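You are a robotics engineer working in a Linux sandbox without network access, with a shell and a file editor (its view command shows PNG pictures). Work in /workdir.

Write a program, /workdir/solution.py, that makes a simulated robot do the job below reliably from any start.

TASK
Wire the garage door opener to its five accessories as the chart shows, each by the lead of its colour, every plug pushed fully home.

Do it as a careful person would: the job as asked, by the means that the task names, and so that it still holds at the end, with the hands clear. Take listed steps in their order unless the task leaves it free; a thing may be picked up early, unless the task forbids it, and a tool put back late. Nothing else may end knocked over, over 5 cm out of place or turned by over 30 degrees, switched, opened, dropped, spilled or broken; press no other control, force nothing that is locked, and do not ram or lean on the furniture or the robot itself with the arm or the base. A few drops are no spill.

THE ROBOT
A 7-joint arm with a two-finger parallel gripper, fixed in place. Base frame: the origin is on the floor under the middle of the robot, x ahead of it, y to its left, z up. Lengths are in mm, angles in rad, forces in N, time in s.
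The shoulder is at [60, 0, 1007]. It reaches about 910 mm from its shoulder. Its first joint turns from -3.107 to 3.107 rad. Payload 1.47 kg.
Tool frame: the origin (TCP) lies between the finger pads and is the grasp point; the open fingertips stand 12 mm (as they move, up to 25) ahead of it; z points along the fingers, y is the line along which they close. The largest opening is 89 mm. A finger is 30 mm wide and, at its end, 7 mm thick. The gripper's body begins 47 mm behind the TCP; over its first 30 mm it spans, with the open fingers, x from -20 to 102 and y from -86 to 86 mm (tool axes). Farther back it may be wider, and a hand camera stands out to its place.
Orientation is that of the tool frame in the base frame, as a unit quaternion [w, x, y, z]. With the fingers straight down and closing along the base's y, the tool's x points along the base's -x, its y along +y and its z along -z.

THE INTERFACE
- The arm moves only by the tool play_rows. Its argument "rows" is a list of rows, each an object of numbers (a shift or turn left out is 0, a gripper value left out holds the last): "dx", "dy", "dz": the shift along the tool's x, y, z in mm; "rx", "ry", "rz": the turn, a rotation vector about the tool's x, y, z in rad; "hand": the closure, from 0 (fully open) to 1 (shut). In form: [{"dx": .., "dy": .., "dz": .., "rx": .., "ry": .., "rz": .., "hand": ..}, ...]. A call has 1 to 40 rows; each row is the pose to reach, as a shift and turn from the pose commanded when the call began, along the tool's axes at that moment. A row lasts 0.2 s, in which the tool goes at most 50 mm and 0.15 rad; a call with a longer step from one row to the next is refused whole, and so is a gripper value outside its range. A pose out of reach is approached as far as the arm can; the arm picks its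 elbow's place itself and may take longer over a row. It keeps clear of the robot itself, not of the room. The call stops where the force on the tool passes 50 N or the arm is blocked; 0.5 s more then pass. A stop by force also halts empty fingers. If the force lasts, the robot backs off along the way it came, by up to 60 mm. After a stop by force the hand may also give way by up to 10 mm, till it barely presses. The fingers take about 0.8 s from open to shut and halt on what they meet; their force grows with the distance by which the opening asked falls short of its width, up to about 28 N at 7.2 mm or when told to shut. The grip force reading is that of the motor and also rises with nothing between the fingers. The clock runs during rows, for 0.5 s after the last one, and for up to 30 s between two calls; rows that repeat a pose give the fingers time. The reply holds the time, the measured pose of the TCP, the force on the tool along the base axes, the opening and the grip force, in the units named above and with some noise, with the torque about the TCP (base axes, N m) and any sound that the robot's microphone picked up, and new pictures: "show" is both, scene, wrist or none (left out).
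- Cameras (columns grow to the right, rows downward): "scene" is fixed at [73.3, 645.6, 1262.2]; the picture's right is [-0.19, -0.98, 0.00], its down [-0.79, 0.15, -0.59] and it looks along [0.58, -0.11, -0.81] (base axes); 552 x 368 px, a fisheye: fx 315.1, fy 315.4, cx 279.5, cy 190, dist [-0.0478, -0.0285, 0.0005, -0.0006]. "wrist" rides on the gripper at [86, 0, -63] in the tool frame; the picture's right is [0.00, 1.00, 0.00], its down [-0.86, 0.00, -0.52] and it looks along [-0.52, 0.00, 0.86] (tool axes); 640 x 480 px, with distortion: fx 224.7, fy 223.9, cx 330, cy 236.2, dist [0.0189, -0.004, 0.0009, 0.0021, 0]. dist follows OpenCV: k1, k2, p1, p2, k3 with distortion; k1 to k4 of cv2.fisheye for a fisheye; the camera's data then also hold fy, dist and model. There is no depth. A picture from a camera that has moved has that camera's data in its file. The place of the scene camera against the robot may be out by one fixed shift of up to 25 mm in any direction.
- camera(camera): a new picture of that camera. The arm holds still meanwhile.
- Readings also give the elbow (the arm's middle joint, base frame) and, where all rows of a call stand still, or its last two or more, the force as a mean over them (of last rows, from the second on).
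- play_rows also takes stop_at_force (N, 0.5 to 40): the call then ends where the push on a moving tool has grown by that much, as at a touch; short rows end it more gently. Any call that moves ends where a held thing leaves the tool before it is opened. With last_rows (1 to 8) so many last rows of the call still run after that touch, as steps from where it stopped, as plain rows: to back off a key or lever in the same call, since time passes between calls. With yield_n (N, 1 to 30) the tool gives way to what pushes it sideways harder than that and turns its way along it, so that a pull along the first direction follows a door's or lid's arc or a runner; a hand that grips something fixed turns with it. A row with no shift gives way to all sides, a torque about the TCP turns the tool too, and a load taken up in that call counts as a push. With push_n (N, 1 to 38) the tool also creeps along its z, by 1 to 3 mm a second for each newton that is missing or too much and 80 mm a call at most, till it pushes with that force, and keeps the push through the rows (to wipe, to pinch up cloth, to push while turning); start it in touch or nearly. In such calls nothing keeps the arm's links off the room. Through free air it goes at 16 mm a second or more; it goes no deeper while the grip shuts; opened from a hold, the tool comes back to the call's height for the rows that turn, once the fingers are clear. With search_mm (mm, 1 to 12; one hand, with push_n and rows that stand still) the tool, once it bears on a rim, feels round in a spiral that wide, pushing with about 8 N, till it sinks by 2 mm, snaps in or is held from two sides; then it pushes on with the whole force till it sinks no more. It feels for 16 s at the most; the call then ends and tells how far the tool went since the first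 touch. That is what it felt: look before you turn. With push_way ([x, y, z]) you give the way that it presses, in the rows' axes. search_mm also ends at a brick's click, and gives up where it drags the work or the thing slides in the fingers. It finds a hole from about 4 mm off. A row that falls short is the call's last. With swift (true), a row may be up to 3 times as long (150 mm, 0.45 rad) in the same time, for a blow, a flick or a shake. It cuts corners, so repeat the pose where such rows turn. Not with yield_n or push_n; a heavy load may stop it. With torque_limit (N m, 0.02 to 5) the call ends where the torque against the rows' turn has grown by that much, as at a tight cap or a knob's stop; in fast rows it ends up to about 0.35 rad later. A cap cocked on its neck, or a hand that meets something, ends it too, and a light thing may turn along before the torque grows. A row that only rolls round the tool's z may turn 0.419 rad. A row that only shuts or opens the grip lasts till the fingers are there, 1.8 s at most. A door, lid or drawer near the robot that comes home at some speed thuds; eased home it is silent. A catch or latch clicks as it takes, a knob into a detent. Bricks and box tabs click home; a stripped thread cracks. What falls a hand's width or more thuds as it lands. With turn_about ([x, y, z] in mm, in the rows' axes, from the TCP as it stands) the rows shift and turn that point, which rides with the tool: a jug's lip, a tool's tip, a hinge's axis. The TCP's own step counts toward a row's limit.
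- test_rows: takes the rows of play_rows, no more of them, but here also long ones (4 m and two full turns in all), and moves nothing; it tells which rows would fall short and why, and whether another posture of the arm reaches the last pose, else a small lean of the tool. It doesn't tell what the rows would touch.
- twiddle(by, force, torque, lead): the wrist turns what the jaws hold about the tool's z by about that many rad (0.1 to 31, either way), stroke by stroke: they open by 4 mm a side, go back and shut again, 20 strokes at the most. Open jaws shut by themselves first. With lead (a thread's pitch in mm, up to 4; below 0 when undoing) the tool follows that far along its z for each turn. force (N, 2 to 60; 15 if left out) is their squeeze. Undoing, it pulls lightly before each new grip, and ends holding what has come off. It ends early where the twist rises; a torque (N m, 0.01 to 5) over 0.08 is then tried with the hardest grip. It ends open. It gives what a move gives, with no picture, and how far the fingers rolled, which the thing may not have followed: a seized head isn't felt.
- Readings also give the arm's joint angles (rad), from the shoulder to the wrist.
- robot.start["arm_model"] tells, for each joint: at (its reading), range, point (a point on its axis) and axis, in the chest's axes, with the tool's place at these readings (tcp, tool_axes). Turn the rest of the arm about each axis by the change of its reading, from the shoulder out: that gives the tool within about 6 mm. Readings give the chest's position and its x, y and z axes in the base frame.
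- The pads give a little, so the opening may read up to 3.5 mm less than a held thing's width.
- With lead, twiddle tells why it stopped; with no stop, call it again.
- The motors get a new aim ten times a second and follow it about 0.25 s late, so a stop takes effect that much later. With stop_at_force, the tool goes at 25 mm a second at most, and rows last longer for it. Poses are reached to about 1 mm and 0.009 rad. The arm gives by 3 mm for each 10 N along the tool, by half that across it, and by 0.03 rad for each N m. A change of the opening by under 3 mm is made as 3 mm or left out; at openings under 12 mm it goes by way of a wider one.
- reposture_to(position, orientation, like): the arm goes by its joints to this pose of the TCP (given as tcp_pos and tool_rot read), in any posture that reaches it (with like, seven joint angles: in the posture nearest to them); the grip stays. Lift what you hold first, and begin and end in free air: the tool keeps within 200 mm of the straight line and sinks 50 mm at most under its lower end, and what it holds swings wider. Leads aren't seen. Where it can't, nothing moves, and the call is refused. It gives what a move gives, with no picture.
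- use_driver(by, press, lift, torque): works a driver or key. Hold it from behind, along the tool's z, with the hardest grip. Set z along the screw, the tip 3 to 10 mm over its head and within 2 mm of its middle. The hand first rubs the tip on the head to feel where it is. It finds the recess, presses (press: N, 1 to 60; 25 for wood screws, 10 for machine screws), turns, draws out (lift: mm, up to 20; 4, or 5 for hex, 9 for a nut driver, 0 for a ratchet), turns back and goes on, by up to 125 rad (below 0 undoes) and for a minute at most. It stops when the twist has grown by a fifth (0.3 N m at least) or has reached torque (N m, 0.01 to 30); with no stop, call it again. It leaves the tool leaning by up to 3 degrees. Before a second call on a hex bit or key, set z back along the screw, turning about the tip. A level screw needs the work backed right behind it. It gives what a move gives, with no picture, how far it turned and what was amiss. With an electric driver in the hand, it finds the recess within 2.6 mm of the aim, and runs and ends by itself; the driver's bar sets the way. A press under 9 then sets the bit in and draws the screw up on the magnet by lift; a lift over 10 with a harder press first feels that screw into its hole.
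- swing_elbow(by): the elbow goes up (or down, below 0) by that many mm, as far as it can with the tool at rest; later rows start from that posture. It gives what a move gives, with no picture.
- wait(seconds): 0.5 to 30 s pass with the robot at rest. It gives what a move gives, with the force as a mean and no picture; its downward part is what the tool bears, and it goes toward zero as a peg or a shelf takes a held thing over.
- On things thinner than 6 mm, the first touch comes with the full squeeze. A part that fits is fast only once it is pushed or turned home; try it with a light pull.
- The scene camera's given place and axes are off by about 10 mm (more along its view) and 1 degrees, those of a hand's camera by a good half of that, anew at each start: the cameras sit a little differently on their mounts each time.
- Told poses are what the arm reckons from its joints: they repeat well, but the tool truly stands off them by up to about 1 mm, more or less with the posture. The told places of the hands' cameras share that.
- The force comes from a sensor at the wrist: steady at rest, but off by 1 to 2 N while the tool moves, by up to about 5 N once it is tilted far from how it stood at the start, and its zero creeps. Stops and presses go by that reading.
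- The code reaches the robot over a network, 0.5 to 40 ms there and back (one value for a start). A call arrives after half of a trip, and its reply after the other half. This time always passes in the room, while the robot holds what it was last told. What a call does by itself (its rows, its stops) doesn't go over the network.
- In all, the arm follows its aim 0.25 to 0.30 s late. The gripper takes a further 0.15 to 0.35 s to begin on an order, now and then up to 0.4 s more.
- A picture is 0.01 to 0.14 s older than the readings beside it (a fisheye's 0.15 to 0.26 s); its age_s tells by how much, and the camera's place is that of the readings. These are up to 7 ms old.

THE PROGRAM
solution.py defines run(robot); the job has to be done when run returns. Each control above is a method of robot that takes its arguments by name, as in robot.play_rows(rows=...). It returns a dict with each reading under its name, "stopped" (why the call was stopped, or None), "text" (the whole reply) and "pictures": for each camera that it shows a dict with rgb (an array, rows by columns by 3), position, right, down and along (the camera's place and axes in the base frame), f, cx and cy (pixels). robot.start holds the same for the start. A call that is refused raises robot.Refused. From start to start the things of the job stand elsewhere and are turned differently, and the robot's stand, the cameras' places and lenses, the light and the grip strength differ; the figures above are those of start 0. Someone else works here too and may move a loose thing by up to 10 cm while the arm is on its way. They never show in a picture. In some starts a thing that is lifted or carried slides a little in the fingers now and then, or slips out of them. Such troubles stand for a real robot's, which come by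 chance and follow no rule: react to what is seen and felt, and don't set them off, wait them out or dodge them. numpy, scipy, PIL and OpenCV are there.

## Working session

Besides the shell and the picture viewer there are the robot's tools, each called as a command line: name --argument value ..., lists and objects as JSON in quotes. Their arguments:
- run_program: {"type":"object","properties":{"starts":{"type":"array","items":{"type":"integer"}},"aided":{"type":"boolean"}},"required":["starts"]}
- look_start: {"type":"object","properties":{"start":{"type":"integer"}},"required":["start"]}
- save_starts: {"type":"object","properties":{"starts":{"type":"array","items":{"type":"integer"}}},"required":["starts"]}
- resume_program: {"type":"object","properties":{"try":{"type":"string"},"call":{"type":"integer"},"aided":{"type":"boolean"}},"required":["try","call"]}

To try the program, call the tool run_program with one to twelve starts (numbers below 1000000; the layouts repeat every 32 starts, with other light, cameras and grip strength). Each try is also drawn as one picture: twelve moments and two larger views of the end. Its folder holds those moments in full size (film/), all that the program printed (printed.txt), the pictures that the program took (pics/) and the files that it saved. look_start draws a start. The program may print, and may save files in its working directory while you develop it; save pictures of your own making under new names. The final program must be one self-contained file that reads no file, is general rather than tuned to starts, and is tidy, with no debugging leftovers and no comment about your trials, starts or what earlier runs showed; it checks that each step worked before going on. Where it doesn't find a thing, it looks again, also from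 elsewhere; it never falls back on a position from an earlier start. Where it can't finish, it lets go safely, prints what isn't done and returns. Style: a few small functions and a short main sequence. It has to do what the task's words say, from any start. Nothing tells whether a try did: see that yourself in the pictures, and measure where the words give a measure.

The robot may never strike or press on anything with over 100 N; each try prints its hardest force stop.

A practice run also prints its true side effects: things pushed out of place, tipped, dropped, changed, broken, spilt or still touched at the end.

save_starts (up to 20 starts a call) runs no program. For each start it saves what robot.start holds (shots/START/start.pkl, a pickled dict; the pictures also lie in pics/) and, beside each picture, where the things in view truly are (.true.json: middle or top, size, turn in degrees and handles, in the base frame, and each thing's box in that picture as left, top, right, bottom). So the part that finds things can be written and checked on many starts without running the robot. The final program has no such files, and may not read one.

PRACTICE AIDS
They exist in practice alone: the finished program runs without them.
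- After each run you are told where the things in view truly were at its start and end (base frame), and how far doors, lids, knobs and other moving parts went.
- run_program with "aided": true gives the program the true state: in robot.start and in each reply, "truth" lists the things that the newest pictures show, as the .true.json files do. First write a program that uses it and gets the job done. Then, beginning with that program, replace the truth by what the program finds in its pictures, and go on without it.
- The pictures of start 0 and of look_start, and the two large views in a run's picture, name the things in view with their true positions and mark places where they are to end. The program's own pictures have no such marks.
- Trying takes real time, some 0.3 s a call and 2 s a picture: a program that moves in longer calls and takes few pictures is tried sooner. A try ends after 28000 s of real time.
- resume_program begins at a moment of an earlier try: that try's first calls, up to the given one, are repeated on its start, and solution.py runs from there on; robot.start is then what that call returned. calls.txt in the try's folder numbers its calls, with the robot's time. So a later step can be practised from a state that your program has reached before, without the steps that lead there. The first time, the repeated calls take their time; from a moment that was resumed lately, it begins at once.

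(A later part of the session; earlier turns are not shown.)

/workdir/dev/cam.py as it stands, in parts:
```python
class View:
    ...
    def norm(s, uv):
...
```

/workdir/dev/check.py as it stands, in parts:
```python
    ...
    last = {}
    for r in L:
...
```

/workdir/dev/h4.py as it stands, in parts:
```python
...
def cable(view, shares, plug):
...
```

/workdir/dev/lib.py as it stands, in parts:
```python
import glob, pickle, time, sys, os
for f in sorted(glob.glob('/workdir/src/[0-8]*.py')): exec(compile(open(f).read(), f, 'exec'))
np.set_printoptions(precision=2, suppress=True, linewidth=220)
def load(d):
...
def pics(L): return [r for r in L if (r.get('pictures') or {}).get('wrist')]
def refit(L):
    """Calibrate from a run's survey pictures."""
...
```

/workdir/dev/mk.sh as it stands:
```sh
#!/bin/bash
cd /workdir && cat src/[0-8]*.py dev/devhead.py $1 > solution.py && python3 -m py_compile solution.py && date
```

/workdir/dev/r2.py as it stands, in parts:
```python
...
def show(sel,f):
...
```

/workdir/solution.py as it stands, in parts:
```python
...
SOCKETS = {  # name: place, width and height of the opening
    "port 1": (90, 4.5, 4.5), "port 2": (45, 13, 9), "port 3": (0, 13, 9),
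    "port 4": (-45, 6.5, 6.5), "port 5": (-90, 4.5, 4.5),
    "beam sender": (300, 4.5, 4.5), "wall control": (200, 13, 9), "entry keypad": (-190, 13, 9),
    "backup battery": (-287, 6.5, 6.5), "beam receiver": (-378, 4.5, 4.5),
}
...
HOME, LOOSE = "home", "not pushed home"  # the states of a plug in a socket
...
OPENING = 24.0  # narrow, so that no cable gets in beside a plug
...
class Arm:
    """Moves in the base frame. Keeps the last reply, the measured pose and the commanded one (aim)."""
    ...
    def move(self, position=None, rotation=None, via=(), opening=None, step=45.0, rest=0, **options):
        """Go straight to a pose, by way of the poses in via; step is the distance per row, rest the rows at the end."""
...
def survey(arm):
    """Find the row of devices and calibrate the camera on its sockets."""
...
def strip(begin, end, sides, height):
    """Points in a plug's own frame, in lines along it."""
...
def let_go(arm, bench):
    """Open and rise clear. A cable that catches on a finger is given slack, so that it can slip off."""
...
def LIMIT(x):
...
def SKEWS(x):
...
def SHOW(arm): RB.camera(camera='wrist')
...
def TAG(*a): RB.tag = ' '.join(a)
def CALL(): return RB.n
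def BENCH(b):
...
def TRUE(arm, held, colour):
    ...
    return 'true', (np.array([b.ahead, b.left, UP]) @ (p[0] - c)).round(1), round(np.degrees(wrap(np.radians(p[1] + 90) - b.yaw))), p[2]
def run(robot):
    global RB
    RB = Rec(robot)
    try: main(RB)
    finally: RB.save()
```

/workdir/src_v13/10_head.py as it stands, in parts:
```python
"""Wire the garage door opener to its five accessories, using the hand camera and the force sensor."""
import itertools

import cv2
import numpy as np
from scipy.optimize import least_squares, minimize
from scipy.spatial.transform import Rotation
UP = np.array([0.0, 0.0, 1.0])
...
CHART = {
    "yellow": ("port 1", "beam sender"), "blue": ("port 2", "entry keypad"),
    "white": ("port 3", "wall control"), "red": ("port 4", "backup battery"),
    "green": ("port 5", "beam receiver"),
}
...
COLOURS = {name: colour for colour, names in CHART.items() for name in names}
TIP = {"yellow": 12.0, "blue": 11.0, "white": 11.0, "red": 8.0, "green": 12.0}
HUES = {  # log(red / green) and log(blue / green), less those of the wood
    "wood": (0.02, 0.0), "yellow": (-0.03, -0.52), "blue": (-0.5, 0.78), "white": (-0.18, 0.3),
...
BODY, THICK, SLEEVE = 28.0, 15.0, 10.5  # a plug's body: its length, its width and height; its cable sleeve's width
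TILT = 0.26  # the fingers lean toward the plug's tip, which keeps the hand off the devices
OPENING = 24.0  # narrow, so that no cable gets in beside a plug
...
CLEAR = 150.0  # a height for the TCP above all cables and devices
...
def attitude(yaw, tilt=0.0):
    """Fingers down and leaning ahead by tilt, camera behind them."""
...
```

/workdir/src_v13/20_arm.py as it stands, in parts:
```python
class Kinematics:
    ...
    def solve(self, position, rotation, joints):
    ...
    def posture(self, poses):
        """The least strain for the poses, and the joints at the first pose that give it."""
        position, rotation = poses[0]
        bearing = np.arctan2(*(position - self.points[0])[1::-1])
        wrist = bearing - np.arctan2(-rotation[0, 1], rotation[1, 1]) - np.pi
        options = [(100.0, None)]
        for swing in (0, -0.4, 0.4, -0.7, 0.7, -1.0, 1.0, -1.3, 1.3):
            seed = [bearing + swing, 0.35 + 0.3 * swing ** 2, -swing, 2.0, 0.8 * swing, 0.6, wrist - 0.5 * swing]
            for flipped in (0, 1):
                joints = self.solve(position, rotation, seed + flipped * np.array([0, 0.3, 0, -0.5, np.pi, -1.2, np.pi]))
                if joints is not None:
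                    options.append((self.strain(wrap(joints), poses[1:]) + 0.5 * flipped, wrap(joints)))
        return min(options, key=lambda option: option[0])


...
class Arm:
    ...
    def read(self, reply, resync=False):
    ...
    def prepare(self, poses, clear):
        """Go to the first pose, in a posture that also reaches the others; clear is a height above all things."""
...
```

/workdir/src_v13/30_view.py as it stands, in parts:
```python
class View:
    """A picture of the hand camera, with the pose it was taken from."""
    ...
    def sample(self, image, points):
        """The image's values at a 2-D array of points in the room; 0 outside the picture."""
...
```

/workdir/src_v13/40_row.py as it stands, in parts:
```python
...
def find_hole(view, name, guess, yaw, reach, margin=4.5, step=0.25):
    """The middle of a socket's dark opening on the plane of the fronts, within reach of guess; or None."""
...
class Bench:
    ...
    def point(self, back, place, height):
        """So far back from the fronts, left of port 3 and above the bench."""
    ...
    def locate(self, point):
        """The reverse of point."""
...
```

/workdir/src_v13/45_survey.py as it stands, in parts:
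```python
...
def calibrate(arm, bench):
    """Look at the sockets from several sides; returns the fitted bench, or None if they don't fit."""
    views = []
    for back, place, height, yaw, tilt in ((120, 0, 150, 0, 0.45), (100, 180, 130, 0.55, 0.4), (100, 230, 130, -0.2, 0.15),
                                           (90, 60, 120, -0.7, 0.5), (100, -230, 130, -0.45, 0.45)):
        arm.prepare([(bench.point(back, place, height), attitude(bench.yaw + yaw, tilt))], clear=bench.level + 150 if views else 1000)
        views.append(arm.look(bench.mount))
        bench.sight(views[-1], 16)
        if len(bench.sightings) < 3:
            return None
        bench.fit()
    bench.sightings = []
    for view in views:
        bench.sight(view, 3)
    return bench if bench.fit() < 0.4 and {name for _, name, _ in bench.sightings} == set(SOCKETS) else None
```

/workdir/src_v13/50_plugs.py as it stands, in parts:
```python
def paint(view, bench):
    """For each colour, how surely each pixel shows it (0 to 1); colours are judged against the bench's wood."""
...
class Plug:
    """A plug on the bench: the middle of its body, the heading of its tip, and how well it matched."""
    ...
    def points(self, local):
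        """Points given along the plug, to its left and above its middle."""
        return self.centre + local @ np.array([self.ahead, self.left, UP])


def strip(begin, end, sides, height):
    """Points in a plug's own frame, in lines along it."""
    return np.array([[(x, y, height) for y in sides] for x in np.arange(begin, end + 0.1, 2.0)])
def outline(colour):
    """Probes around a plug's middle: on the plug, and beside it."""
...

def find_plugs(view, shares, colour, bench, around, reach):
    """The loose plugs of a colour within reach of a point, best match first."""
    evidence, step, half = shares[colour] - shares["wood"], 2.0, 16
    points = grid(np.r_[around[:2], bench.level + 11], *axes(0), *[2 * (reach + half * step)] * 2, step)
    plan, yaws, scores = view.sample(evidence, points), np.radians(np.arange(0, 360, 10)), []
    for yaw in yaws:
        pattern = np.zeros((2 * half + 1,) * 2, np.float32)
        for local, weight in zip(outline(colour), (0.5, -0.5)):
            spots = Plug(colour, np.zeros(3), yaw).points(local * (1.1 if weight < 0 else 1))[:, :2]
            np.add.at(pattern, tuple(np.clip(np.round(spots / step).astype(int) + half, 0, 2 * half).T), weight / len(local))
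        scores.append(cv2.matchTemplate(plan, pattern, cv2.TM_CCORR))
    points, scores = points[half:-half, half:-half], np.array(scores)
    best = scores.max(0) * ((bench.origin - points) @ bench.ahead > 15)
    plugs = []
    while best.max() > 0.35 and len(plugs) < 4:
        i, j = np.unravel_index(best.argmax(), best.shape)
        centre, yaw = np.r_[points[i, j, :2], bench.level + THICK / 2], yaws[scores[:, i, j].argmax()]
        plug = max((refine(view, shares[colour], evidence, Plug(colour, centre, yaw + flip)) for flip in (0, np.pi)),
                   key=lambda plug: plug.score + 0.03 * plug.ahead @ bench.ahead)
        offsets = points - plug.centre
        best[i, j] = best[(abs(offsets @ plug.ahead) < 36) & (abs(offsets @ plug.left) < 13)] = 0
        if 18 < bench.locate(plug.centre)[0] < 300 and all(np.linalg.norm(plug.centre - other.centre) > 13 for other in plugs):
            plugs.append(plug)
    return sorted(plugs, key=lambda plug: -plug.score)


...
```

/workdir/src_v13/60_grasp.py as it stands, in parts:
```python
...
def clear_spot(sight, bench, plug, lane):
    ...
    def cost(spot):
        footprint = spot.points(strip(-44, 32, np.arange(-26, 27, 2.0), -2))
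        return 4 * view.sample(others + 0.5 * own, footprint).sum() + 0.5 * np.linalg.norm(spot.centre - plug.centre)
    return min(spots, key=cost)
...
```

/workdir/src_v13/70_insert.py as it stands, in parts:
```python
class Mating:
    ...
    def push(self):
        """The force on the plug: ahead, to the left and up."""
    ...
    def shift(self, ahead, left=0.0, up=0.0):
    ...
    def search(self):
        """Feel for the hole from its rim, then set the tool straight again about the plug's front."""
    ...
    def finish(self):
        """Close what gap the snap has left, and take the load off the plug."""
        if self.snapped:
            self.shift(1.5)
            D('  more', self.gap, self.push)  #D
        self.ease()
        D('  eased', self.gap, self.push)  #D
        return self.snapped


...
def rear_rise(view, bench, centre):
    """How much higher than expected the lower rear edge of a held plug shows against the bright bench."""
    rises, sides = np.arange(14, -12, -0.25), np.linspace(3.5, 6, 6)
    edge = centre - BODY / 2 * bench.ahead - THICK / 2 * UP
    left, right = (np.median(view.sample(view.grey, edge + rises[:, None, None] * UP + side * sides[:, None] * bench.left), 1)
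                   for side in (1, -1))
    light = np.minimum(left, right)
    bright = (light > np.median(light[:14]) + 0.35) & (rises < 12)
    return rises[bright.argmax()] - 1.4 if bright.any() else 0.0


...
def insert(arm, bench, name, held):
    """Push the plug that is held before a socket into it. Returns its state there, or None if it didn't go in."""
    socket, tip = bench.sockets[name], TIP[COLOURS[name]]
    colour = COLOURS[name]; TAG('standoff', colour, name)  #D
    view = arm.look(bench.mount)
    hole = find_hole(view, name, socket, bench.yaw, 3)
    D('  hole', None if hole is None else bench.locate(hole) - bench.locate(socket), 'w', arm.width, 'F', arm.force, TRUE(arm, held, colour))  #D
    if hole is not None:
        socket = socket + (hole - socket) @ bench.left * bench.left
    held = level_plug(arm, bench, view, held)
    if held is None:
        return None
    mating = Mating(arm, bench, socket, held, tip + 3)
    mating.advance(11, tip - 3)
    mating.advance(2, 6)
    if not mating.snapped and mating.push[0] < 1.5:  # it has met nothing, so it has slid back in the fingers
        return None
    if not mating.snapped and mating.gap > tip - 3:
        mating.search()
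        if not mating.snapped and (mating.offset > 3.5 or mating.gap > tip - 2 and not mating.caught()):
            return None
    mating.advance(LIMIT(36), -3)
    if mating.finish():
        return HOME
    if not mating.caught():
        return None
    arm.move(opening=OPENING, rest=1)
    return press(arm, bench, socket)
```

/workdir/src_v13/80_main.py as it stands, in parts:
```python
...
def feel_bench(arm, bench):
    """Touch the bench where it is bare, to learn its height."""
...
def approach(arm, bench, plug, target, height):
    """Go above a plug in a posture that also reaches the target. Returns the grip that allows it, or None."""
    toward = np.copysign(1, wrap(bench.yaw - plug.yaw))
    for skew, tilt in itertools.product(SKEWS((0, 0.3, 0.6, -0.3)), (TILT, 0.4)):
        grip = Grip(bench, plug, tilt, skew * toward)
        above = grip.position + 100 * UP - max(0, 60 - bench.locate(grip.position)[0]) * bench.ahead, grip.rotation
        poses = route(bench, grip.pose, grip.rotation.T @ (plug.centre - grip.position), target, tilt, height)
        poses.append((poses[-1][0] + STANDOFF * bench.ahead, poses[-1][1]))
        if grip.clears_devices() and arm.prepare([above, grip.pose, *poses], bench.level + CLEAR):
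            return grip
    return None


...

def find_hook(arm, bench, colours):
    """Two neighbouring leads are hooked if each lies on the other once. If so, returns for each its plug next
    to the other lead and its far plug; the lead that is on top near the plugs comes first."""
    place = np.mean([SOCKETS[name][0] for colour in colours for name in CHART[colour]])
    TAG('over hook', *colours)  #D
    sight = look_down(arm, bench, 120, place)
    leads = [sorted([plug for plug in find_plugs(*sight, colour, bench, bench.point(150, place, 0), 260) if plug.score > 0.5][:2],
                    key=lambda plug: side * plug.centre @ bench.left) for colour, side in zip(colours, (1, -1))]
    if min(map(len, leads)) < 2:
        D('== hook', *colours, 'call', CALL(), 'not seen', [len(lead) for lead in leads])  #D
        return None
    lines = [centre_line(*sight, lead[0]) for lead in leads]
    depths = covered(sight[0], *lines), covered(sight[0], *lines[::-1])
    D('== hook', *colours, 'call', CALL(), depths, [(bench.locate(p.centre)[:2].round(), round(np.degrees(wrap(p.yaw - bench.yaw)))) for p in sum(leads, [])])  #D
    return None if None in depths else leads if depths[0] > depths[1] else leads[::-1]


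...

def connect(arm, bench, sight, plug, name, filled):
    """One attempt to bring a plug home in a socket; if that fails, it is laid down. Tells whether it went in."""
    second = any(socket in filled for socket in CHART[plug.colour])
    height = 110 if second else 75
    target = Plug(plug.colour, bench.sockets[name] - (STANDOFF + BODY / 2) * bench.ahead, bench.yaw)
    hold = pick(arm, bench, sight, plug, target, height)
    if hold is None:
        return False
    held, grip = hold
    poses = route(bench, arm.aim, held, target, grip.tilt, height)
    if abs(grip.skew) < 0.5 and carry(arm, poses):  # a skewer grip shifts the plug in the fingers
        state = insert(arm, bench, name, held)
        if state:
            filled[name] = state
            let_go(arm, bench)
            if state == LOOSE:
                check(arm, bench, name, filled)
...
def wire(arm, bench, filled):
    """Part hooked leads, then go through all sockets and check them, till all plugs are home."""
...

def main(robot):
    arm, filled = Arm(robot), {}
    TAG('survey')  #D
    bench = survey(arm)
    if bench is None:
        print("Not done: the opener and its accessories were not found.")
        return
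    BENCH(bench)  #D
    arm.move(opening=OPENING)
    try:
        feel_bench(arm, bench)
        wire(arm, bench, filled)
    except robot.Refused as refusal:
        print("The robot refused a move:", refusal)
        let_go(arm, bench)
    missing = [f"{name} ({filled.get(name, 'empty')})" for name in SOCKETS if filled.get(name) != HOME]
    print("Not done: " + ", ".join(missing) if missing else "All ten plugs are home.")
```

```bash
cd /workdir && cp -r src src_v13 && python3 dev/check.py 'runs/018*'; python3 dev/sum.py 'runs/018*' -bad | grep -v 'hook .* None' | grep -v ',None' | grep -v '^feel' | grep -v -E 'SEARCH [0-9.]+\[[-0-9. ]+\] \| (max[0-9]+ )?OK \| g[-0-9.]+$' | grep -v '^unhook.*laid$' | sed 's/REFUSED reposture_to it found no way there; nothing moved/REF/g' | cut -c1-340 | head -70
```

```text
018_start151 z0 791.4 y0.0 b0.0 w0.0 r-2.1 g0.0 y-0.7 w0.0 b0.0 r-2.1 g0.7
018_start152 z0 788.0 y0.7 b0.0 w0.0 r-2.1 g0.0 y0.7 w0.0 b0.0 r-2.1 g0.7
018_start153 z0 789.8 y0.0 b0.0 w-0.7 r-2.1 g0.7 y-0.0 w0.0 b0.0 r-2.1 g0.7
018_start155 z0 790.5 y1.0 b0.0 w0.0 r-2.0 g1.0 y1.0 w0.0 b0.0 r-1.0 g1.0
018_start156 z0 789.1 y1.0 b0.0 w0.0 r-1.0 g1.0 y1.0 w0.0 b0.0 r-1.0 g1.0
018_start157 z0 786.4 y1.0 b0.0 w0.0 r-2.0 g1.0 y1.0 w0.0 b-1.0 r-2.0 g1.0
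018_start158 z0 788.8 y0.0 b0.0 w-0.7 r-2.1 g0.7 y0.7 w-0.7 b0.0 r-2.1 g0.7
018_start159 z0 790.4 y0.7 b0.0 w0.0 r-1.4 g0.7 y0.0 w0.0 b0.0 r-2.8 g0.0
018_start161 z0 789.4 y-0.7 b0.0 w0.0 r-1.4 g0.7 y0.0 w0.0 b0.0 r-2.8 g0.7
018_start175 z0 788.2 y0.0 b0.0 w-0.7 r-2.1 g0.7 y0.0 w-0.7 b0.0 r-2.1 g0.7
018_start177 z0 790.0 y1.0 b0.0 w0.0 r-1.0 g1.0 y1.0 w0.0 b0.0 r-1.0 g1.0
018_start179 z0 789.9 y0.0 b0.0 w0.0 r-2.1 g0.0 y0.0 w-0.7 b-0.7 r-2.1 g0.7
##### runs/018_start151
yellow beam sender #345  43,305,56,0.63, 20,305,91,0.45 | park at [150. 230.] | way None None
yellow beam sender #359  45,291,-126,0.79 | way None None
yellow beam sender #373  37,303,47,0.43, 26,213,50,0.43 | tug [ 77. 271.] cost 48.43 touch -0.00 w 3.20 | tugged False
yellow beam sender #387 106,281,30,1.0, 22,305,41,0.96 | park at [150. 230.] | way None None
yellow beam sender #389 106,281,31,1.0, 22,306,41,0.97 | park at [150. 230.] | way None None
yellow beam sender #391 106,281,31,0.99, 22,306,41,0.97 | tug [205. 249.] cost 273.24 touch -1.19 w 3.60 | tugged False
yellow beam sender #409 119,271,34,0.99,102,256,36,0.94 | cl232 e50,-0:0 s1.00 | T-6.9,0.1,-0.5,0,89 | rise -3.40 | p6.5:3,2,-1 | p-4.0:33,1,-0
##### runs/018_start152
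##### runs/018_start153
red port 4 #215  53,-85,52,0.93 | FLIP | T0.8,1.2,-0.2,1,90 | rise 2.10 | p7.1:12,0,-2 | SEARCH 6.14[-20.1 -0.1 -0.1] | c4 | max22 OK | g1.7
##### runs/018_start155
yellow beam sender #357 126,211,-45,0.98 | park at [ 90. 255.] | cl176 e50,0:0 s1.00 | touch 2.38 | laid!
##### runs/018_start156
final False | port 3 0.81 4.16 0.38 | p-1.1:40,0,-4 | pressed -1.12
##### runs/018_start157
red backup battery #79  172,-137,-3,0.91,171,-84,1,0.99 | REF | REF | REF | REF | REF | REF | REF | REF | REF | REF | REF | REF | REF | REF | REF | REF | REF | REF | way 0.26 0.60 | putting back None 15.20 [0.73 0.01 1.05] | laid
red backup battery #109  144,-152,0,0.86,172,-86,8,1.0 | REF | REF | REF | REF | REF | REF | way 0.26 -0.60 | putting back None 15.20 [-0.2 0.13 0.59] | laid
red backup battery #133  126,-162,-1,0.98,170,-86,9,1.0 | tug [ 177. -164.] cost 17.55 touch 0.65 w 3.30 | tugged False
red backup battery #151  173,-173,-13,0.99,172,-86,8,0.99 | REF | REF | REF | REF | REF | REF | way 0.26 0.30 | T3.7,-1.5,1.4,0,90 | rise 4.10 | levelled 10.57 False | p10.0:13,-3,-2 | SEARCH 7.82[-21.8 1.6 0.7] | c5 | max19 OK | g3.5
red port 4 #313 167,-96,90,0.99 | FLIP | T1.1,0.7,0.7,0,90 | rise 2.60 | levelled 6.70 False | p7.1:12,0,-2 | SEARCH 6.23[-20.2 1.7 -0.7] | c7 | max25 OK | g1.5
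final False | wall control 0.88 2.96 -1.96
##### runs/018_start158
##### runs/018_start159
final False | port 3 0.84 3.02 0.1
##### runs/018_start161
unhook white #81 143 -39 147,-37,-11,0.9 | park at [81. 37.] | FLIP | cl132 e-20,0:0 s0.96 | laid!
white wall control #272 128,79,20,0.98,81,36,25,0.99 | FLIP | T-1.,0.6,0.8,0,90 | rise 2.10 | p6.3:5,1,-0 | max18 OK | g-0.3 | note 302 {'out of reach, approached as far as the arm can': 'row 7 (row 7: joint 6 at its end (1 is at the sho
##### runs/018_start175
white wall control #165 103,64,68,0.99, 54,-100,27,0.98 | way 0.26 -0.60 | putting back None 15.20 [-0.33 0.24 1.09] | laid
white wall control #225  23,-79,-50,0.75 | park at [150. 102.] | way None None
white wall control #227  23,-79,-50,0.74 | park at [150. 102.] | way None None
white wall control #229  23,-79,-50,0.74 | tug [130. 44.] cost 403.82 touch -1.06 w 4.30 | tugged True | snag [162.23 90.35 124.4 ] [ 1. 3.7 -1.8] stopped in row 6: the force on the tool changed by
white wall control #246  64,-36,-66,0.96 | park at [ 90. 125.] | cl224 e10,-25:0 s0.95 | w 0.00
blue port 2 #298 118,83,2,0.86 | park at [140. -0.] | cl112 e-60,0:12 s0.97 | w 2.60
blue port 2 #335 103,75,66,0.99 | park at [90. 3.] | FLIP | cl116 e20,-0:0 s1.00 | laid
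##### runs/018_start177
yellow port 1 #425 127,136,-64,0.95 | cl88 e30,-0:0 s1.00 | T-17.,-0.2,-1.1,-1,88 | rise 7.85 | levelled 20.24 False | p5.3:-0,-0,0 | putting back None 15.20 [ 0. 0.2 -0.4] | laid
##### runs/018_start179
red port 4 #209 178,-18,104,0.99 | FLIP | cl124 e-30,0:8 s0.99 | T5.2,-1.2,0.5,0,89 | rise 5.35 | levelled 13.79 False | p12.1:12,3,2 | SEARCH 11.81[-25.8 -1.8 -1.6] | c5 | max31 OK | g3.8
final False | port 3 0.79 4.09 1.32 | p-1.5:39,-0,-5 | pressed -1.45 | wall control 0.83 3.19 -0.5
```

```bash
cd /workdir && grep -A16 -E 'yellow port 1 call|red backup battery call' runs/018_start161/dbg.txt | grep -E '==|push|more|eased|searched|hole' | cut -c1-200; python3 - <<'EOF'
import pickle,glob,numpy as np
L=pickle.load(open('/workdir/runs/018_start161/log.pkl','rb'))
for r in L:
    if r.get('tag','').startswith('final') and r.get('pictures'):
        print(r['tag'],[ (t['name'][:3],t['centre'],t['yaw'],t['tilt']) for t in r['truth'] if t['name'] in('yellow plug','red plug')][:4]); 
print([t for t in L[-1]['truth'] if 'plug' in t['name']][:1])
EOF
```

```text
== red backup battery call 235 [(array([  80., -225.]), 19, 0.99), (array([ 100., -176.]), 21, 0.98)]
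  hole [ 0.    0.23 -0.14] w 14.80 F [ 0.11  0.2  -0.57] ('true', array([-0.7,  0.6,  0.2]), 0, 90)
  push 7.7:6,0,-4 6.6:8,-0,-4 6.1:10,0,-3 6.2:10,0,-2 5.5:12,-0,-2 no snap
  push  no snap
  searched 2.03 [1.12 0.31 1.84] [-16.03  -0.32   0.34]
  push  SNAP
  more 2.02 [ 3.37  0.1  -0.01]
  eased 2.06 [-0.06  1.97  1.23]
== red backup battery call 268 [(array([  98., -176.]), 33, 0.99)]
== white wall control call 272 [(array([128.,  79.]), 20, 0.98), (array([81., 36.]), 25, 0.99)]
  hole [-0.    0.06  0.09] w 14.80 F [ 0.07  0.12 -0.61] ('true', array([-1. ,  0.6,  0.8]), 0, 90)
  push 10.4:2,1,1 9.3:5,2,-0 6.3:5,1,-0 no snap
  push  no snap
  push 5.5:8,2,-1 4.9:12,2,-1 3.9:15,2,-1 3.8:18,2,-1 3.7:18,2,-1 -0.4:13,-1,1 SNAP
  more -0.37 [19.1   1.11  0.56]
  eased -0.45 [2.9  1.21 0.38]
== white wall control call 306 [(array([76., 48.]), -40, 0.99)]
== yellow port 1 call 519 [(array([ 88., 259.]), -6, 0.99)]
  hole [-0.   -0.04  0.13] w 14.80 F [ 0.13  0.12 -0.76] ('true', array([-0.2,  0.7,  1.1]), 0, 90)
  push 10.9:3,-1,2 10.5:8,0,-1 10.0:11,1,-2 no snap
  push  no snap
  searched 6.99 [ 0.47  0.6  -1.99] [-20.99  -0.23  -0.5 ]
  push 7.0:11,3,-6 7.0:10,1,-4 7.0:14,1,-4 7.0:12,-1,-1 6.9:16,1,-3 7.0:16,1,-3 6.5:19,1,-3 6.4:18,1,-1 5.7:21,1,-3 5.3:21,1,-1 4.8:24,-0,-2 0.1:21,-0,-1 SNAP
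  more -0.08 [22.08 -0.49 -0.72]
  eased -0.18 [ 1.51  0.66 -1.97]
== green port 5 call 560 [(array([  82., -326.]), 11, 0.98)]
final beam receiver [('red', [364.0, 442.0, 790.0], -44.0, 90), ('red', [534.0, 270.0, 790.0], -47.0, 91)]
final backup battery [('red', [364.0, 442.0, 790.0], -44.0, 90), ('red', [534.0, 270.0, 790.0], -47.0, 91)]
final entry keypad [('yel', [269.0, 538.0, 789.0], -45.0, 92), ('red', [364.0, 442.0, 790.0], -44.0, 90), ('red', [534.0, 270.0, 790.0], -47.0, 91)]
final port 5 [('yel', [269.0, 538.0, 789.0], -45.0, 92), ('red', [364.0, 442.0, 790.0], -44.0, 90), ('red', [534.0, 270.0, 790.0], -47.0, 91)]
final port 4 [('yel', [269.0, 538.0, 789.0], -45.0, 92), ('red', [364.0, 442.0, 790.0], -44.0, 90), ('red', [534.0, 270.0, 790.0], -47.0, 91)]
final port 3 [('yel', [269.0, 538.0, 789.0], -45.0, 92), ('yel', [121.0, 687.0, 790.0], -44.0, 90), ('red', [364.0, 442.0, 790.0], -44.0, 90), ('red', [534.0, 270.0, 790.0], -47.0, 91)]
final port 2 [('yel', [269.0, 538.0, 789.0], -45.0, 92), ('yel', [121.0, 687.0, 790.0], -44.0, 90), ('red', [364.0, 442.0, 790.0], -44.0, 90), ('red', [534.0, 270.0, 790.0], -47.0, 91)]
final port 1 [('yel', [269.0, 538.0, 789.0], -45.0, 92), ('yel', [121.0, 687.0, 790.0], -44.0, 90), ('red', [364.0, 442.0, 790.0], -44.0, 90), ('red', [534.0, 270.0, 790.0], -47.0, 91)]
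final wall control [('yel', [269.0, 538.0, 789.0], -45.0, 92), ('yel', [121.0, 687.0, 790.0], -44.0, 90), ('red', [364.0, 442.0, 790.0], -44.0, 90), ('red', [534.0, 270.0, 790.0], -47.0, 91)]
final beam sender [('yel', [269.0, 538.0, 789.0], -45.0, 92), ('yel', [121.0, 687.0, 790.0], -44.0, 90), ('red', [364.0, 442.0, 790.0], -44.0, 90), ('red', [534.0, 270.0, 790.0], -47.0, 91)]
[{'name': 'yellow plug', 'centre': [269.0, 538.0, 789.0], 'size': [15.0, 15.0, 52.0], 'yaw': -45.0, 'tilt': 92, 'foot_top_z': [781.0, 798.0]}]
```

```bash
cd /workdir && python3 - <<'EOF'
import glob,re,numpy as np
# force along the plug after the extra 1.5 mm that follows the snap
R={}
for d in sorted(glob.glob('/workdir/runs/01[568]*')):
    for blk in open(d+'/dbg.txt').read().split('== ')[1:]:
        m=re.search(r'more (-?[\d.]+) \[\s*(-?[\d.]+)',blk)
        if m and blk.split()[0] in 'yellow white blue red green'.split(): R.setdefault(blk.split()[0],[]).append(float(m[2]))
for c,v in R.items(): print(c,len(v),np.percentile(v,[0,5,25,50,75,95,100]).round(1))
EOF
```

```text
green 72 [ 9.  10.5 13.6 16.  19.2 26.1 30.2]
red 70 [ 2.7  4.4 13.7 17.1 19.3 24.1 35.3]
white 72 [ 9.6 10.3 12.5 14.7 18.2 24.2 29.8]
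blue 72 [ 2.9 10.2 11.9 13.4 16.6 20.8 30.5]
yellow 70 [ 9.  10.6 13.4 16.8 21.  25.5 30.5]
```

```bash
cd /workdir && python3 dev/sum.py 'runs/018_start151' | grep -E '^(yellow|white|hook y)' | cut -c1-260; BOX=400,-40,0,320 python3 dev/plan.py 4 1.0 '018/151:over hook yellow' '018/151:over white' '018/151:345-345,359-359,387-387,409-409'
```

```text
hook yellow white #31 None,62  54,227,19, 71,276,19,147,171,-13,154,119,-15
white wall control #172 142,170,-12,0.99,154,119,-14,0.97 | cl104 e10,-0:4 s0.98 | touch 1.60 | T-1.,0.3,-0.1,0,90 | p7.6:3,0,-1 | max11 OK | g0.0
white wall control #202 144,108,-55,0.95
white wall control #296 143,107,-56,0.85
yellow beam sender #345  43,305,56,0.63, 20,305,91,0.45 | park at [150. 230.] | way None None
yellow beam sender #359  45,291,-126,0.79 | way None None
yellow beam sender #373  37,303,47,0.43, 26,213,50,0.43 | tug [ 77. 271.] cost 48.43 touch -0.00 w 3.20 | tugged False
yellow beam sender #387 106,281,30,1.0, 22,305,41,0.96 | park at [150. 230.] | way None None
yellow beam sender #389 106,281,31,1.0, 22,306,41,0.97 | park at [150. 230.] | way None None
yellow beam sender #391 106,281,31,0.99, 22,306,41,0.97 | tug [205. 249.] cost 273.24 touch -1.19 w 3.60 | tugged False
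yellow beam sender #409 119,271,34,0.99,102,256,36,0.94 | cl232 e50,-0:0 s1.00 | T-6.9,0.1,-0.5,0,89 | rise -3.40 | p6.5:3,2,-1 | p-4.0:33,1,-0
yellow beam sender #453  91,257,0,0.98
white port 3 #455 197,105,-75,0.99 | T-2.,-0.2,-1.2,-1,90 | p7.4:7,1,-3 | max15 OK | g-1.4
yellow port 1 #489  87,255,-7,0.99 | T-0.6,-0.,-0.3,0,91 | p7.0:4,1,-0 | max13 OK | g0.1
```

View /workdir/view/a.png

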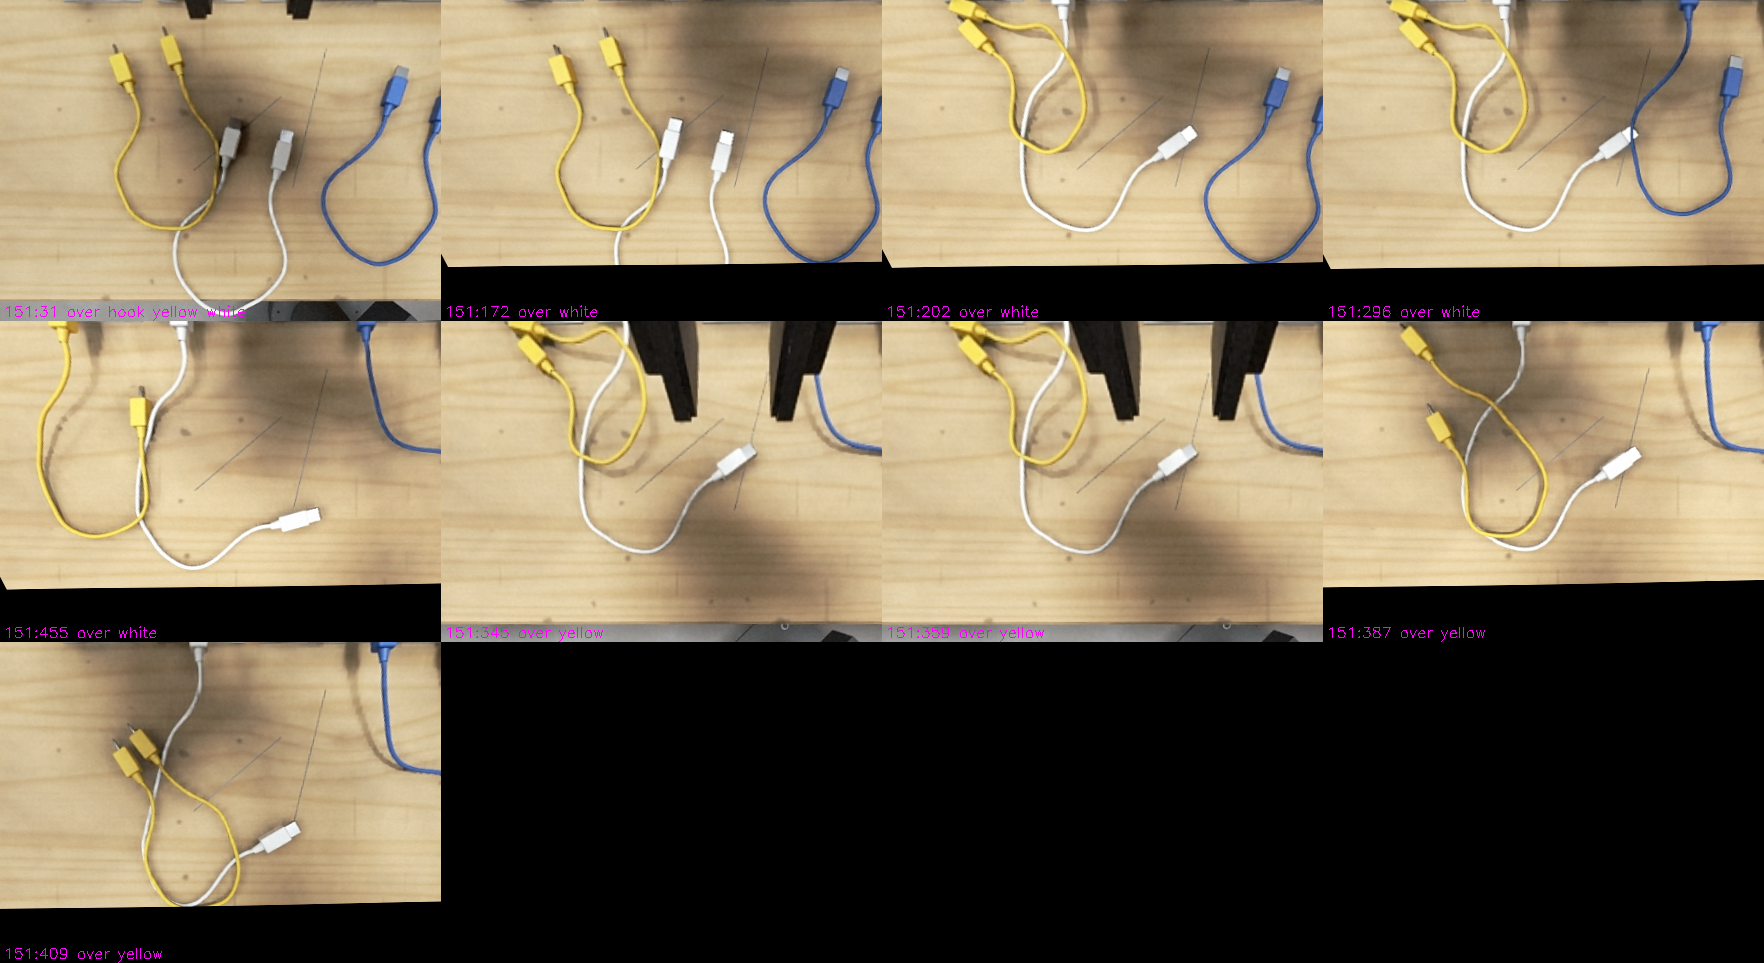

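```bash
cd /workdir && python3 - <<'EOF'
def sub(f,a,b):
    f='src/'+f; s=open(f).read(); assert s.count(a)==1,(f,a,s.count(a)); open(f,'w').write(s.replace(a,b))
sub('70_insert.py','''        """Close what gap the snap has left, and take the load off the plug."""
        if self.snapped:
            self.shift(1.5)
''','''        """Follow a snap with a firm push, and take the load off the plug. Tells whether it has snapped home."""
        if self.snapped:
            self.shift(np.clip((16 - self.push[0]) / 4, 1.5, 4))
''')
s=open('src/80_main.py').read()
s=s[:s.index('def main(')]+'''def main(robot):
    arm, bench, filled = Arm(robot), None, {}
    try:
        TAG('survey')  #D
        bench = survey(arm)
        if bench is None:
            print("The opener and its accessories were not found.")
        else:
            BENCH(bench)  #D
            arm.move(opening=OPENING)
            feel_bench(arm, bench)
            wire(arm, bench, filled)
    except robot.Refused as refusal:
        print("The robot refused a move:", refusal)
        if bench:
            let_go(arm, bench)
    missing = [f"{name} ({filled.get(name, 'empty')})" for name in SOCKETS if filled.get(name) != HOME]
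    print("Not done: " + ", ".join(missing) if missing else "All ten plugs are home.")
'''
open('src/80_main.py','w').write(s)
EOF
cat > dev/final.py <<'EOF'
import glob,re
parts=[]
for f in sorted(glob.glob('/workdir/src/[0-8]*.py')):
    s=''.join(l for l in open(f) if not l.rstrip().endswith('#D'))
    parts.append(s.strip('\n'))
s='\n\n\n'.join(parts)+'\n'
s=s.replace('LIMIT(36)','36').replace('SKEWS((0, 0.3, 0.6, -0.3))','(0, 0.3, 0.6, -0.3)').replace('def main(robot)','def run(robot)')
assert not re.search(r'\b(D|TAG|SHOW|BENCH|TRUE|CALL|LIMIT|SKEWS)\(',s)
open('/workdir/solution.py','w').write(s); compile(s,'solution.py','exec')
print(s.count('\n'),'lines'); 
for i,l in enumerate(s.split('\n'),1):
    if len(l)>120: print(i,len(l),l.strip())
EOF
python3 dev/final.py
```

```text
1073 lines
128 121 joints = self.solve(position, rotation, seed + flipped * np.array([0, 0.3, 0, -0.5, np.pi, -1.2, np.pi]))
303 122 dark = np.clip((0.85 - hole / np.median(hole[~inside])) / 0.3, 0, 1) * cv2.dilate(np.uint8(inside), np.ones((11, 11)))
372 123 for back, place, height, yaw, tilt in ((120, 0, 150, 0, 0.45), (100, 180, 130, 0.55, 0.4), (100, 230, 130, -0.2, 0.15),
374 134 arm.prepare([(bench.point(back, place, height), attitude(bench.yaw + yaw, tilt))], clear=bench.level + 150 if views else 1000)
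457 125 np.add.at(pattern, tuple(np.clip(np.round(spots / step).astype(int) + half, 0, 2 * half).T), weight / len(local))
469 127 if 18 < bench.locate(plug.centre)[0] < 300 and all(np.linalg.norm(plug.centre - other.centre) > 13 for other in plugs):
540 123 """The area of cable in the fingers' way, down to a depth below the TCP. A spot counts if all sights show cable."""
542 123 down, across, sides = np.arange(-30, depth + 1, 3.0), np.arange(-17, 18, 2.0), np.arange(-half - 9, half + 10, 2.0)
770 126 left, right = (np.median(view.sample(view.grey, edge + rises[:, None, None] * UP + side * sides[:, None] * bench.left), 1)
778 124 """Tilt the tool if the held plug points down. Returns its middle in the tool frame, or None if it sits too far back."""
827 129 spots = [Plug(None, bench.point(back, place, 0), bench.yaw) for back in range(80, 201, 20) for place in range(-120, 161, 20)]
828 124 spot = max(spots, key=lambda spot: view.sample(shares["wood"], spot.points(strip(-40, 30, range(-34, 35, 2), 0))).sum())
837 122 """Look from one place after another till count loose plugs of a colour show. Returns the best sight and its plugs."""
865 125 seen = [near for near in find_plugs(view, shares, plug.colour, bench, plug.centre, 12) if near.ahead @ plug.ahead > 0.95]
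902 130 leads = [sorted([plug for plug in find_plugs(*sight, colour, bench, bench.point(150, place, 0), 260) if plug.score > 0.5][:2],
928 123 plugs = [plug for plug in find_plugs(*sight, expected.colour, bench, expected.centre, 36) if plug.score > 0.42]
929 135 if plugs and park(arm, bench, sight, min(plugs, key=lambda plug: np.linalg.norm(plug.centre - expected.centre)), spot, 50):
964 121 """Plug one end of a lead into a socket, and leave its other end in its lane. filled maps sockets to their states."""
```

```bash
cd /workdir && python3 - <<'EOF'
def sub(f,a,b):
    f='src/'+f; s=open(f).read(); assert s.count(a)==1,(f,a,s.count(a)); open(f,'w').write(s.replace(a,b))
def head(f,t):
    f='src/'+f; s=open(f).read().lstrip('\n'); open(f,'w').write('\n\n# ---- '+t+' ----\n\n'+s.rstrip('\n')+'\n')
sub('10_head.py','''"""Wire the garage door opener to its five accessories, using the hand camera and the force sensor."""
''','''"""Wire the garage door opener to its five accessories, using the hand camera and the force sensor.

The robot finds the row of sockets and calibrates its camera on them, parts leads that are hooked into each other,
pushes plug after plug in till it snaps home, and at last looks at every socket again.
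"""
''')
sub('10_head.py','''TIP = {"yellow": 12.0, "blue": 11.0, "white": 11.0, "red": 8.0, "green": 12.0}
''','''TIP = {"yellow": 12.0, "blue": 11.0, "white": 11.0, "red": 8.0, "green": 12.0}  # the length that enters a socket
''')
sub('10_head.py','''TILT = 0.26 ''','''
# The hand.
TILT = 0.26 ''')
head('20_arm.py','Moving the arm'); head('30_view.py','Pictures'); head('40_row.py','Finding the sockets')
head('50_plugs.py','Finding plugs and cables'); head('60_grasp.py','Gripping and carrying'); head('70_insert.py','Pushing a plug home')
head('80_main.py','Picking plugs up')
sub('80_main.py','def find_hook(','# ---- Parting hooked leads ----\n\ndef find_hook(')
sub('80_main.py','def connect(','# ---- Wiring and checking ----\n\ndef connect(')
sub('20_arm.py','''            for flipped in (0, 1):
                joints = self.solve(position, rotation, seed + flipped * np.array([0, 0.3, 0, -0.5, np.pi, -1.2, np.pi]))
''','''            for flipped in (0, 1):
                joints = self.solve(position, rotation, seed + flipped * flip)
''')
sub('20_arm.py','''        options = [(100.0, None)]
''','''        options, flip = [(100.0, None)], np.array([0, 0.3, 0, -0.5, np.pi, -1.2, np.pi])
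''')
sub('40_row.py','''    dark = np.clip((0.85 - hole / np.median(hole[~inside])) / 0.3, 0, 1) * cv2.dilate(np.uint8(inside), np.ones((11, 11)))
''','''    dark = np.clip((0.85 - hole / np.median(hole[~inside])) / 0.3, 0, 1)
    dark *= cv2.dilate(np.uint8(inside), np.ones((11, 11)))
''')
sub('45_survey.py','''    views = []
    for back, place, height, yaw, tilt in ((120, 0, 150, 0, 0.45), (100, 180, 130, 0.55, 0.4), (100, 230, 130, -0.2, 0.15),
                                           (90, 60, 120, -0.7, 0.5), (100, -230, 130, -0.45, 0.45)):
        arm.prepare([(bench.point(back, place, height), attitude(bench.yaw + yaw, tilt))], clear=bench.level + 150 if views else 1000)
''','''    views, stations = [], [(120, 0, 150, 0, 0.45), (100, 180, 130, 0.55, 0.4), (100, 230, 130, -0.2, 0.15),
                           (90, 60, 120, -0.7, 0.5), (100, -230, 130, -0.45, 0.45)]
    for back, place, height, yaw, tilt in stations:
        pose = bench.point(back, place, height), attitude(bench.yaw + yaw, tilt)
        arm.prepare([pose], clear=bench.level + CLEAR if views else 1000)
''')
sub('50_plugs.py','''def find_plugs(''','''def template(colour, yaw, step, half):
    """A plug seen from above, on a grid: positive on it and negative beside it."""
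    pattern = np.zeros((2 * half + 1,) * 2, np.float32)
    for local, weight in zip(outline(colour), (0.5, -0.5)):
        spots = Plug(colour, np.zeros(3), yaw).points(local * (1.1 if weight < 0 else 1))[:, :2]
        cells = np.clip(np.round(spots / step).astype(int) + half, 0, 2 * half)
        np.add.at(pattern, tuple(cells.T), weight / len(local))
    return pattern


def find_plugs(''')
sub('50_plugs.py','''    plan, yaws, scores = view.sample(evidence, points), np.radians(np.arange(0, 360, 10)), []
    for yaw in yaws:
        pattern = np.zeros((2 * half + 1,) * 2, np.float32)
        for local, weight in zip(outline(colour), (0.5, -0.5)):
            spots = Plug(colour, np.zeros(3), yaw).points(local * (1.1 if weight < 0 else 1))[:, :2]
            np.add.at(pattern, tuple(np.clip(np.round(spots / step).astype(int) + half, 0, 2 * half).T), weight / len(local))
        scores.append(cv2.matchTemplate(plan, pattern, cv2.TM_CCORR))
    points, scores = points[half:-half, half:-half], np.array(scores)
''','''    plan, yaws = view.sample(evidence, points), np.radians(np.arange(0, 360, 10))
    scores = np.array([cv2.matchTemplate(plan, template(colour, yaw, step, half), cv2.TM_CCORR) for yaw in yaws])
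    points = points[half:-half, half:-half]
''')
sub('50_plugs.py','''        if 18 < bench.locate(plug.centre)[0] < 300 and all(np.linalg.norm(plug.centre - other.centre) > 13 for other in plugs):
''','''        if 18 < bench.locate(plug.centre)[0] < 300 and all(plug.distance(other) > 13 for other in plugs):
''')
sub('50_plugs.py','''        return self.centre + local @ np.array([self.ahead, self.left, UP])
''','''        return self.centre + local @ np.array([self.ahead, self.left, UP])

    def distance(self, other):
        return np.linalg.norm(self.centre - other.centre)
''')
sub('60_grasp.py','0.5 * np.linalg.norm(spot.centre - plug.centre)','0.5 * spot.distance(plug)')
sub('60_grasp.py','''        """The area of cable in the fingers' way, down to a depth below the TCP. A spot counts if all sights show cable."""
        half = self.opening / 2
        down, across, sides = np.arange(-30, depth + 1, 3.0), np.arange(-17, 18, 2.0), np.arange(-half - 9, half + 10, 2.0)
''','''        """The area that all sights show as cable in the fingers' way, down to a depth below the TCP."""
        half, down = self.opening / 2, np.arange(-30, depth + 1, 3.0)
        across, sides = np.arange(-17, 18, 2.0), np.arange(-half - 9, half + 10, 2.0)
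''')
sub('70_insert.py','''    edge = centre - BODY / 2 * bench.ahead - THICK / 2 * UP
    left, right = (np.median(view.sample(view.grey, edge + rises[:, None, None] * UP + side * sides[:, None] * bench.left), 1)
                   for side in (1, -1))
''','''    column = centre - BODY / 2 * bench.ahead + (rises[:, None, None] - THICK / 2) * UP
    left, right = (np.median(view.sample(view.grey, column + side * sides[:, None] * bench.left), 1)
                   for side in (1, -1))
''')
sub('70_insert.py','"""Tilt the tool if the held plug points down. Returns its middle in the tool frame, or None if it sits too far back."""','"""Tilt the tool if the held plug points down. Returns its middle in the tool frame; None if it sits badly."""')
sub('80_main.py','''    spots = [Plug(None, bench.point(back, place, 0), bench.yaw) for back in range(80, 201, 20) for place in range(-120, 161, 20)]
    spot = max(spots, key=lambda spot: view.sample(shares["wood"], spot.points(strip(-40, 30, range(-34, 35, 2), 0))).sum())
''','''    spots = [Plug(None, bench.point(back, place, 0), bench.yaw)
             for back in range(80, 201, 20) for place in range(-120, 161, 20)]
    footprint = strip(-40, 30, range(-34, 35, 2), 0)
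    spot = max(spots, key=lambda spot: view.sample(shares["wood"], spot.points(footprint)).sum())
''')
sub('80_main.py','"""Look from one place after another till count loose plugs of a colour show. Returns the best sight and its plugs."""','"""Look from place after place till count loose plugs of a colour show. Returns the best sight and its plugs."""')
sub('80_main.py','''    seen = [near for near in find_plugs(view, shares, plug.colour, bench, plug.centre, 12) if near.ahead @ plug.ahead > 0.95]
''','''    seen = find_plugs(view, shares, plug.colour, bench, plug.centre, 12)
    seen = [near for near in seen if near.ahead @ plug.ahead > 0.95]
''')
sub('80_main.py','''    leads = [sorted([plug for plug in find_plugs(*sight, colour, bench, bench.point(150, place, 0), 260) if plug.score > 0.5][:2],
                    key=lambda plug: side * plug.centre @ bench.left) for colour, side in zip(colours, (1, -1))]
''','''    seen = [find_plugs(*sight, colour, bench, bench.point(150, place, 0), 260)[:2] for colour in colours]
    leads = [sorted([plug for plug in plugs if plug.score > 0.5], key=lambda plug: side * plug.centre @ bench.left)
             for plugs, side in zip(seen, (1, -1))]
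''')
sub('80_main.py','''            plugs = [plug for plug in find_plugs(*sight, expected.colour, bench, expected.centre, 36) if plug.score > 0.42]
''','''            plugs = find_plugs(*sight, expected.colour, bench, expected.centre, 36)
            plugs = [plug for plug in plugs if plug.score > 0.42]
''')
sub('80_main.py','min(plugs, key=lambda plug: np.linalg.norm(plug.centre - expected.centre))','min(plugs, key=expected.distance)')
sub('80_main.py','''    """Plug one end of a lead into a socket, and leave its other end in its lane. filled maps sockets to their states."""
''','''    """Plug one end of a lead into a socket, and leave its other end in its lane. filled maps sockets to states.

    Of two loose plugs, the one on the socket's side goes in; a spare that lies before the socket is parked first.
    """
''')
sub('80_main.py','  # a skewer grip shifts the plug in the fingers','  # more skew than that shifts the plug in the fingers')
EOF
python3 dev/final.py; python3 - <<'EOF'
# the refactored finder must give the same answers as before
import glob,sys
exec(open('/workdir/dev/lib.py').read())
old={}
for f in sorted(glob.glob('/workdir/src_v13/[0-8]*.py')): exec(open(f).read(),old)
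L=load('/workdir/runs/018_start151'); B=refit(L); n=0
for r in [r for r in pics(L) if r.get('tag','').startswith('over')][:8]:
    v=View(r,B.mount); S=paint(v,B)
    for c in CHART:
        a=find_plugs(v,S,c,B,B.point(120,0,0),260); b=old['find_plugs'](v,S,c,B,B.point(120,0,0),260)
        assert len(a)==len(b) and all(np.allclose(p.centre,q.centre) for p,q in zip(a,b)); n+=len(a)
for r in [r for r in pics(L) if r.get('tag','').startswith('standoff')]:
    v=View(r,B.mount); name=r['tag'].split(' ',2)[2]; c=B.sockets[name]-56*B.ahead
    assert rear_rise(v,B,c)==old['rear_rise'](v,B,c); h=find_hole(v,name,B.sockets[name],B.yaw,3); g=old['find_hole'](v,name,B.sockets[name],B.yaw,3)
    assert (h is None and g is None) or np.allclose(h,g,atol=1e-3)
print('same',n)
EOF
python3 - <<'EOF'
import ast,builtins
t=ast.parse(open('/workdir/solution.py').read())
top={n.name for n in t.body if isinstance(n,(ast.FunctionDef,ast.ClassDef))}
stored={n.id for n in ast.walk(t) if isinstance(n,ast.Name) and isinstance(n.ctx,ast.Store)}|{a.arg for n in ast.walk(t) if isinstance(n,ast.arguments) for a in n.args+[x for x in (n.vararg,n.kwarg) if x]}|{n.name for n in ast.walk(t) if isinstance(n,ast.FunctionDef)}
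loaded={n.id for n in ast.walk(t) if isinstance(n,ast.Name) and isinstance(n.ctx,ast.Load)}
print('undefined',loaded-stored-top-set(dir(builtins))); print('unused',(top|{x.id for n in t.body if isinstance(n,ast.Assign) for x in ast.walk(n.targets[0]) if isinstance(x,ast.Name)})-loaded)
for f in ast.walk(t):
    if isinstance(f,ast.FunctionDef):
        s={n.id for n in ast.walk(f) if isinstance(n,ast.Name) and isinstance(n.ctx,ast.Store)}|{a.arg for a in f.args.args}; l={n.id for n in ast.walk(f) if isinstance(n,ast.Name) and isinstance(n.ctx,ast.Load)}
        if s-l-{'_'}: print(f.name,s-l-{'_'})
EOF
```

```text
1115 lines
same 157
undefined {'cv2', 'least_squares', 'minimize', 'Rotation', 'np', 'itertools', 'refusal'}
unused {'run'}
tug {'touched'}
```

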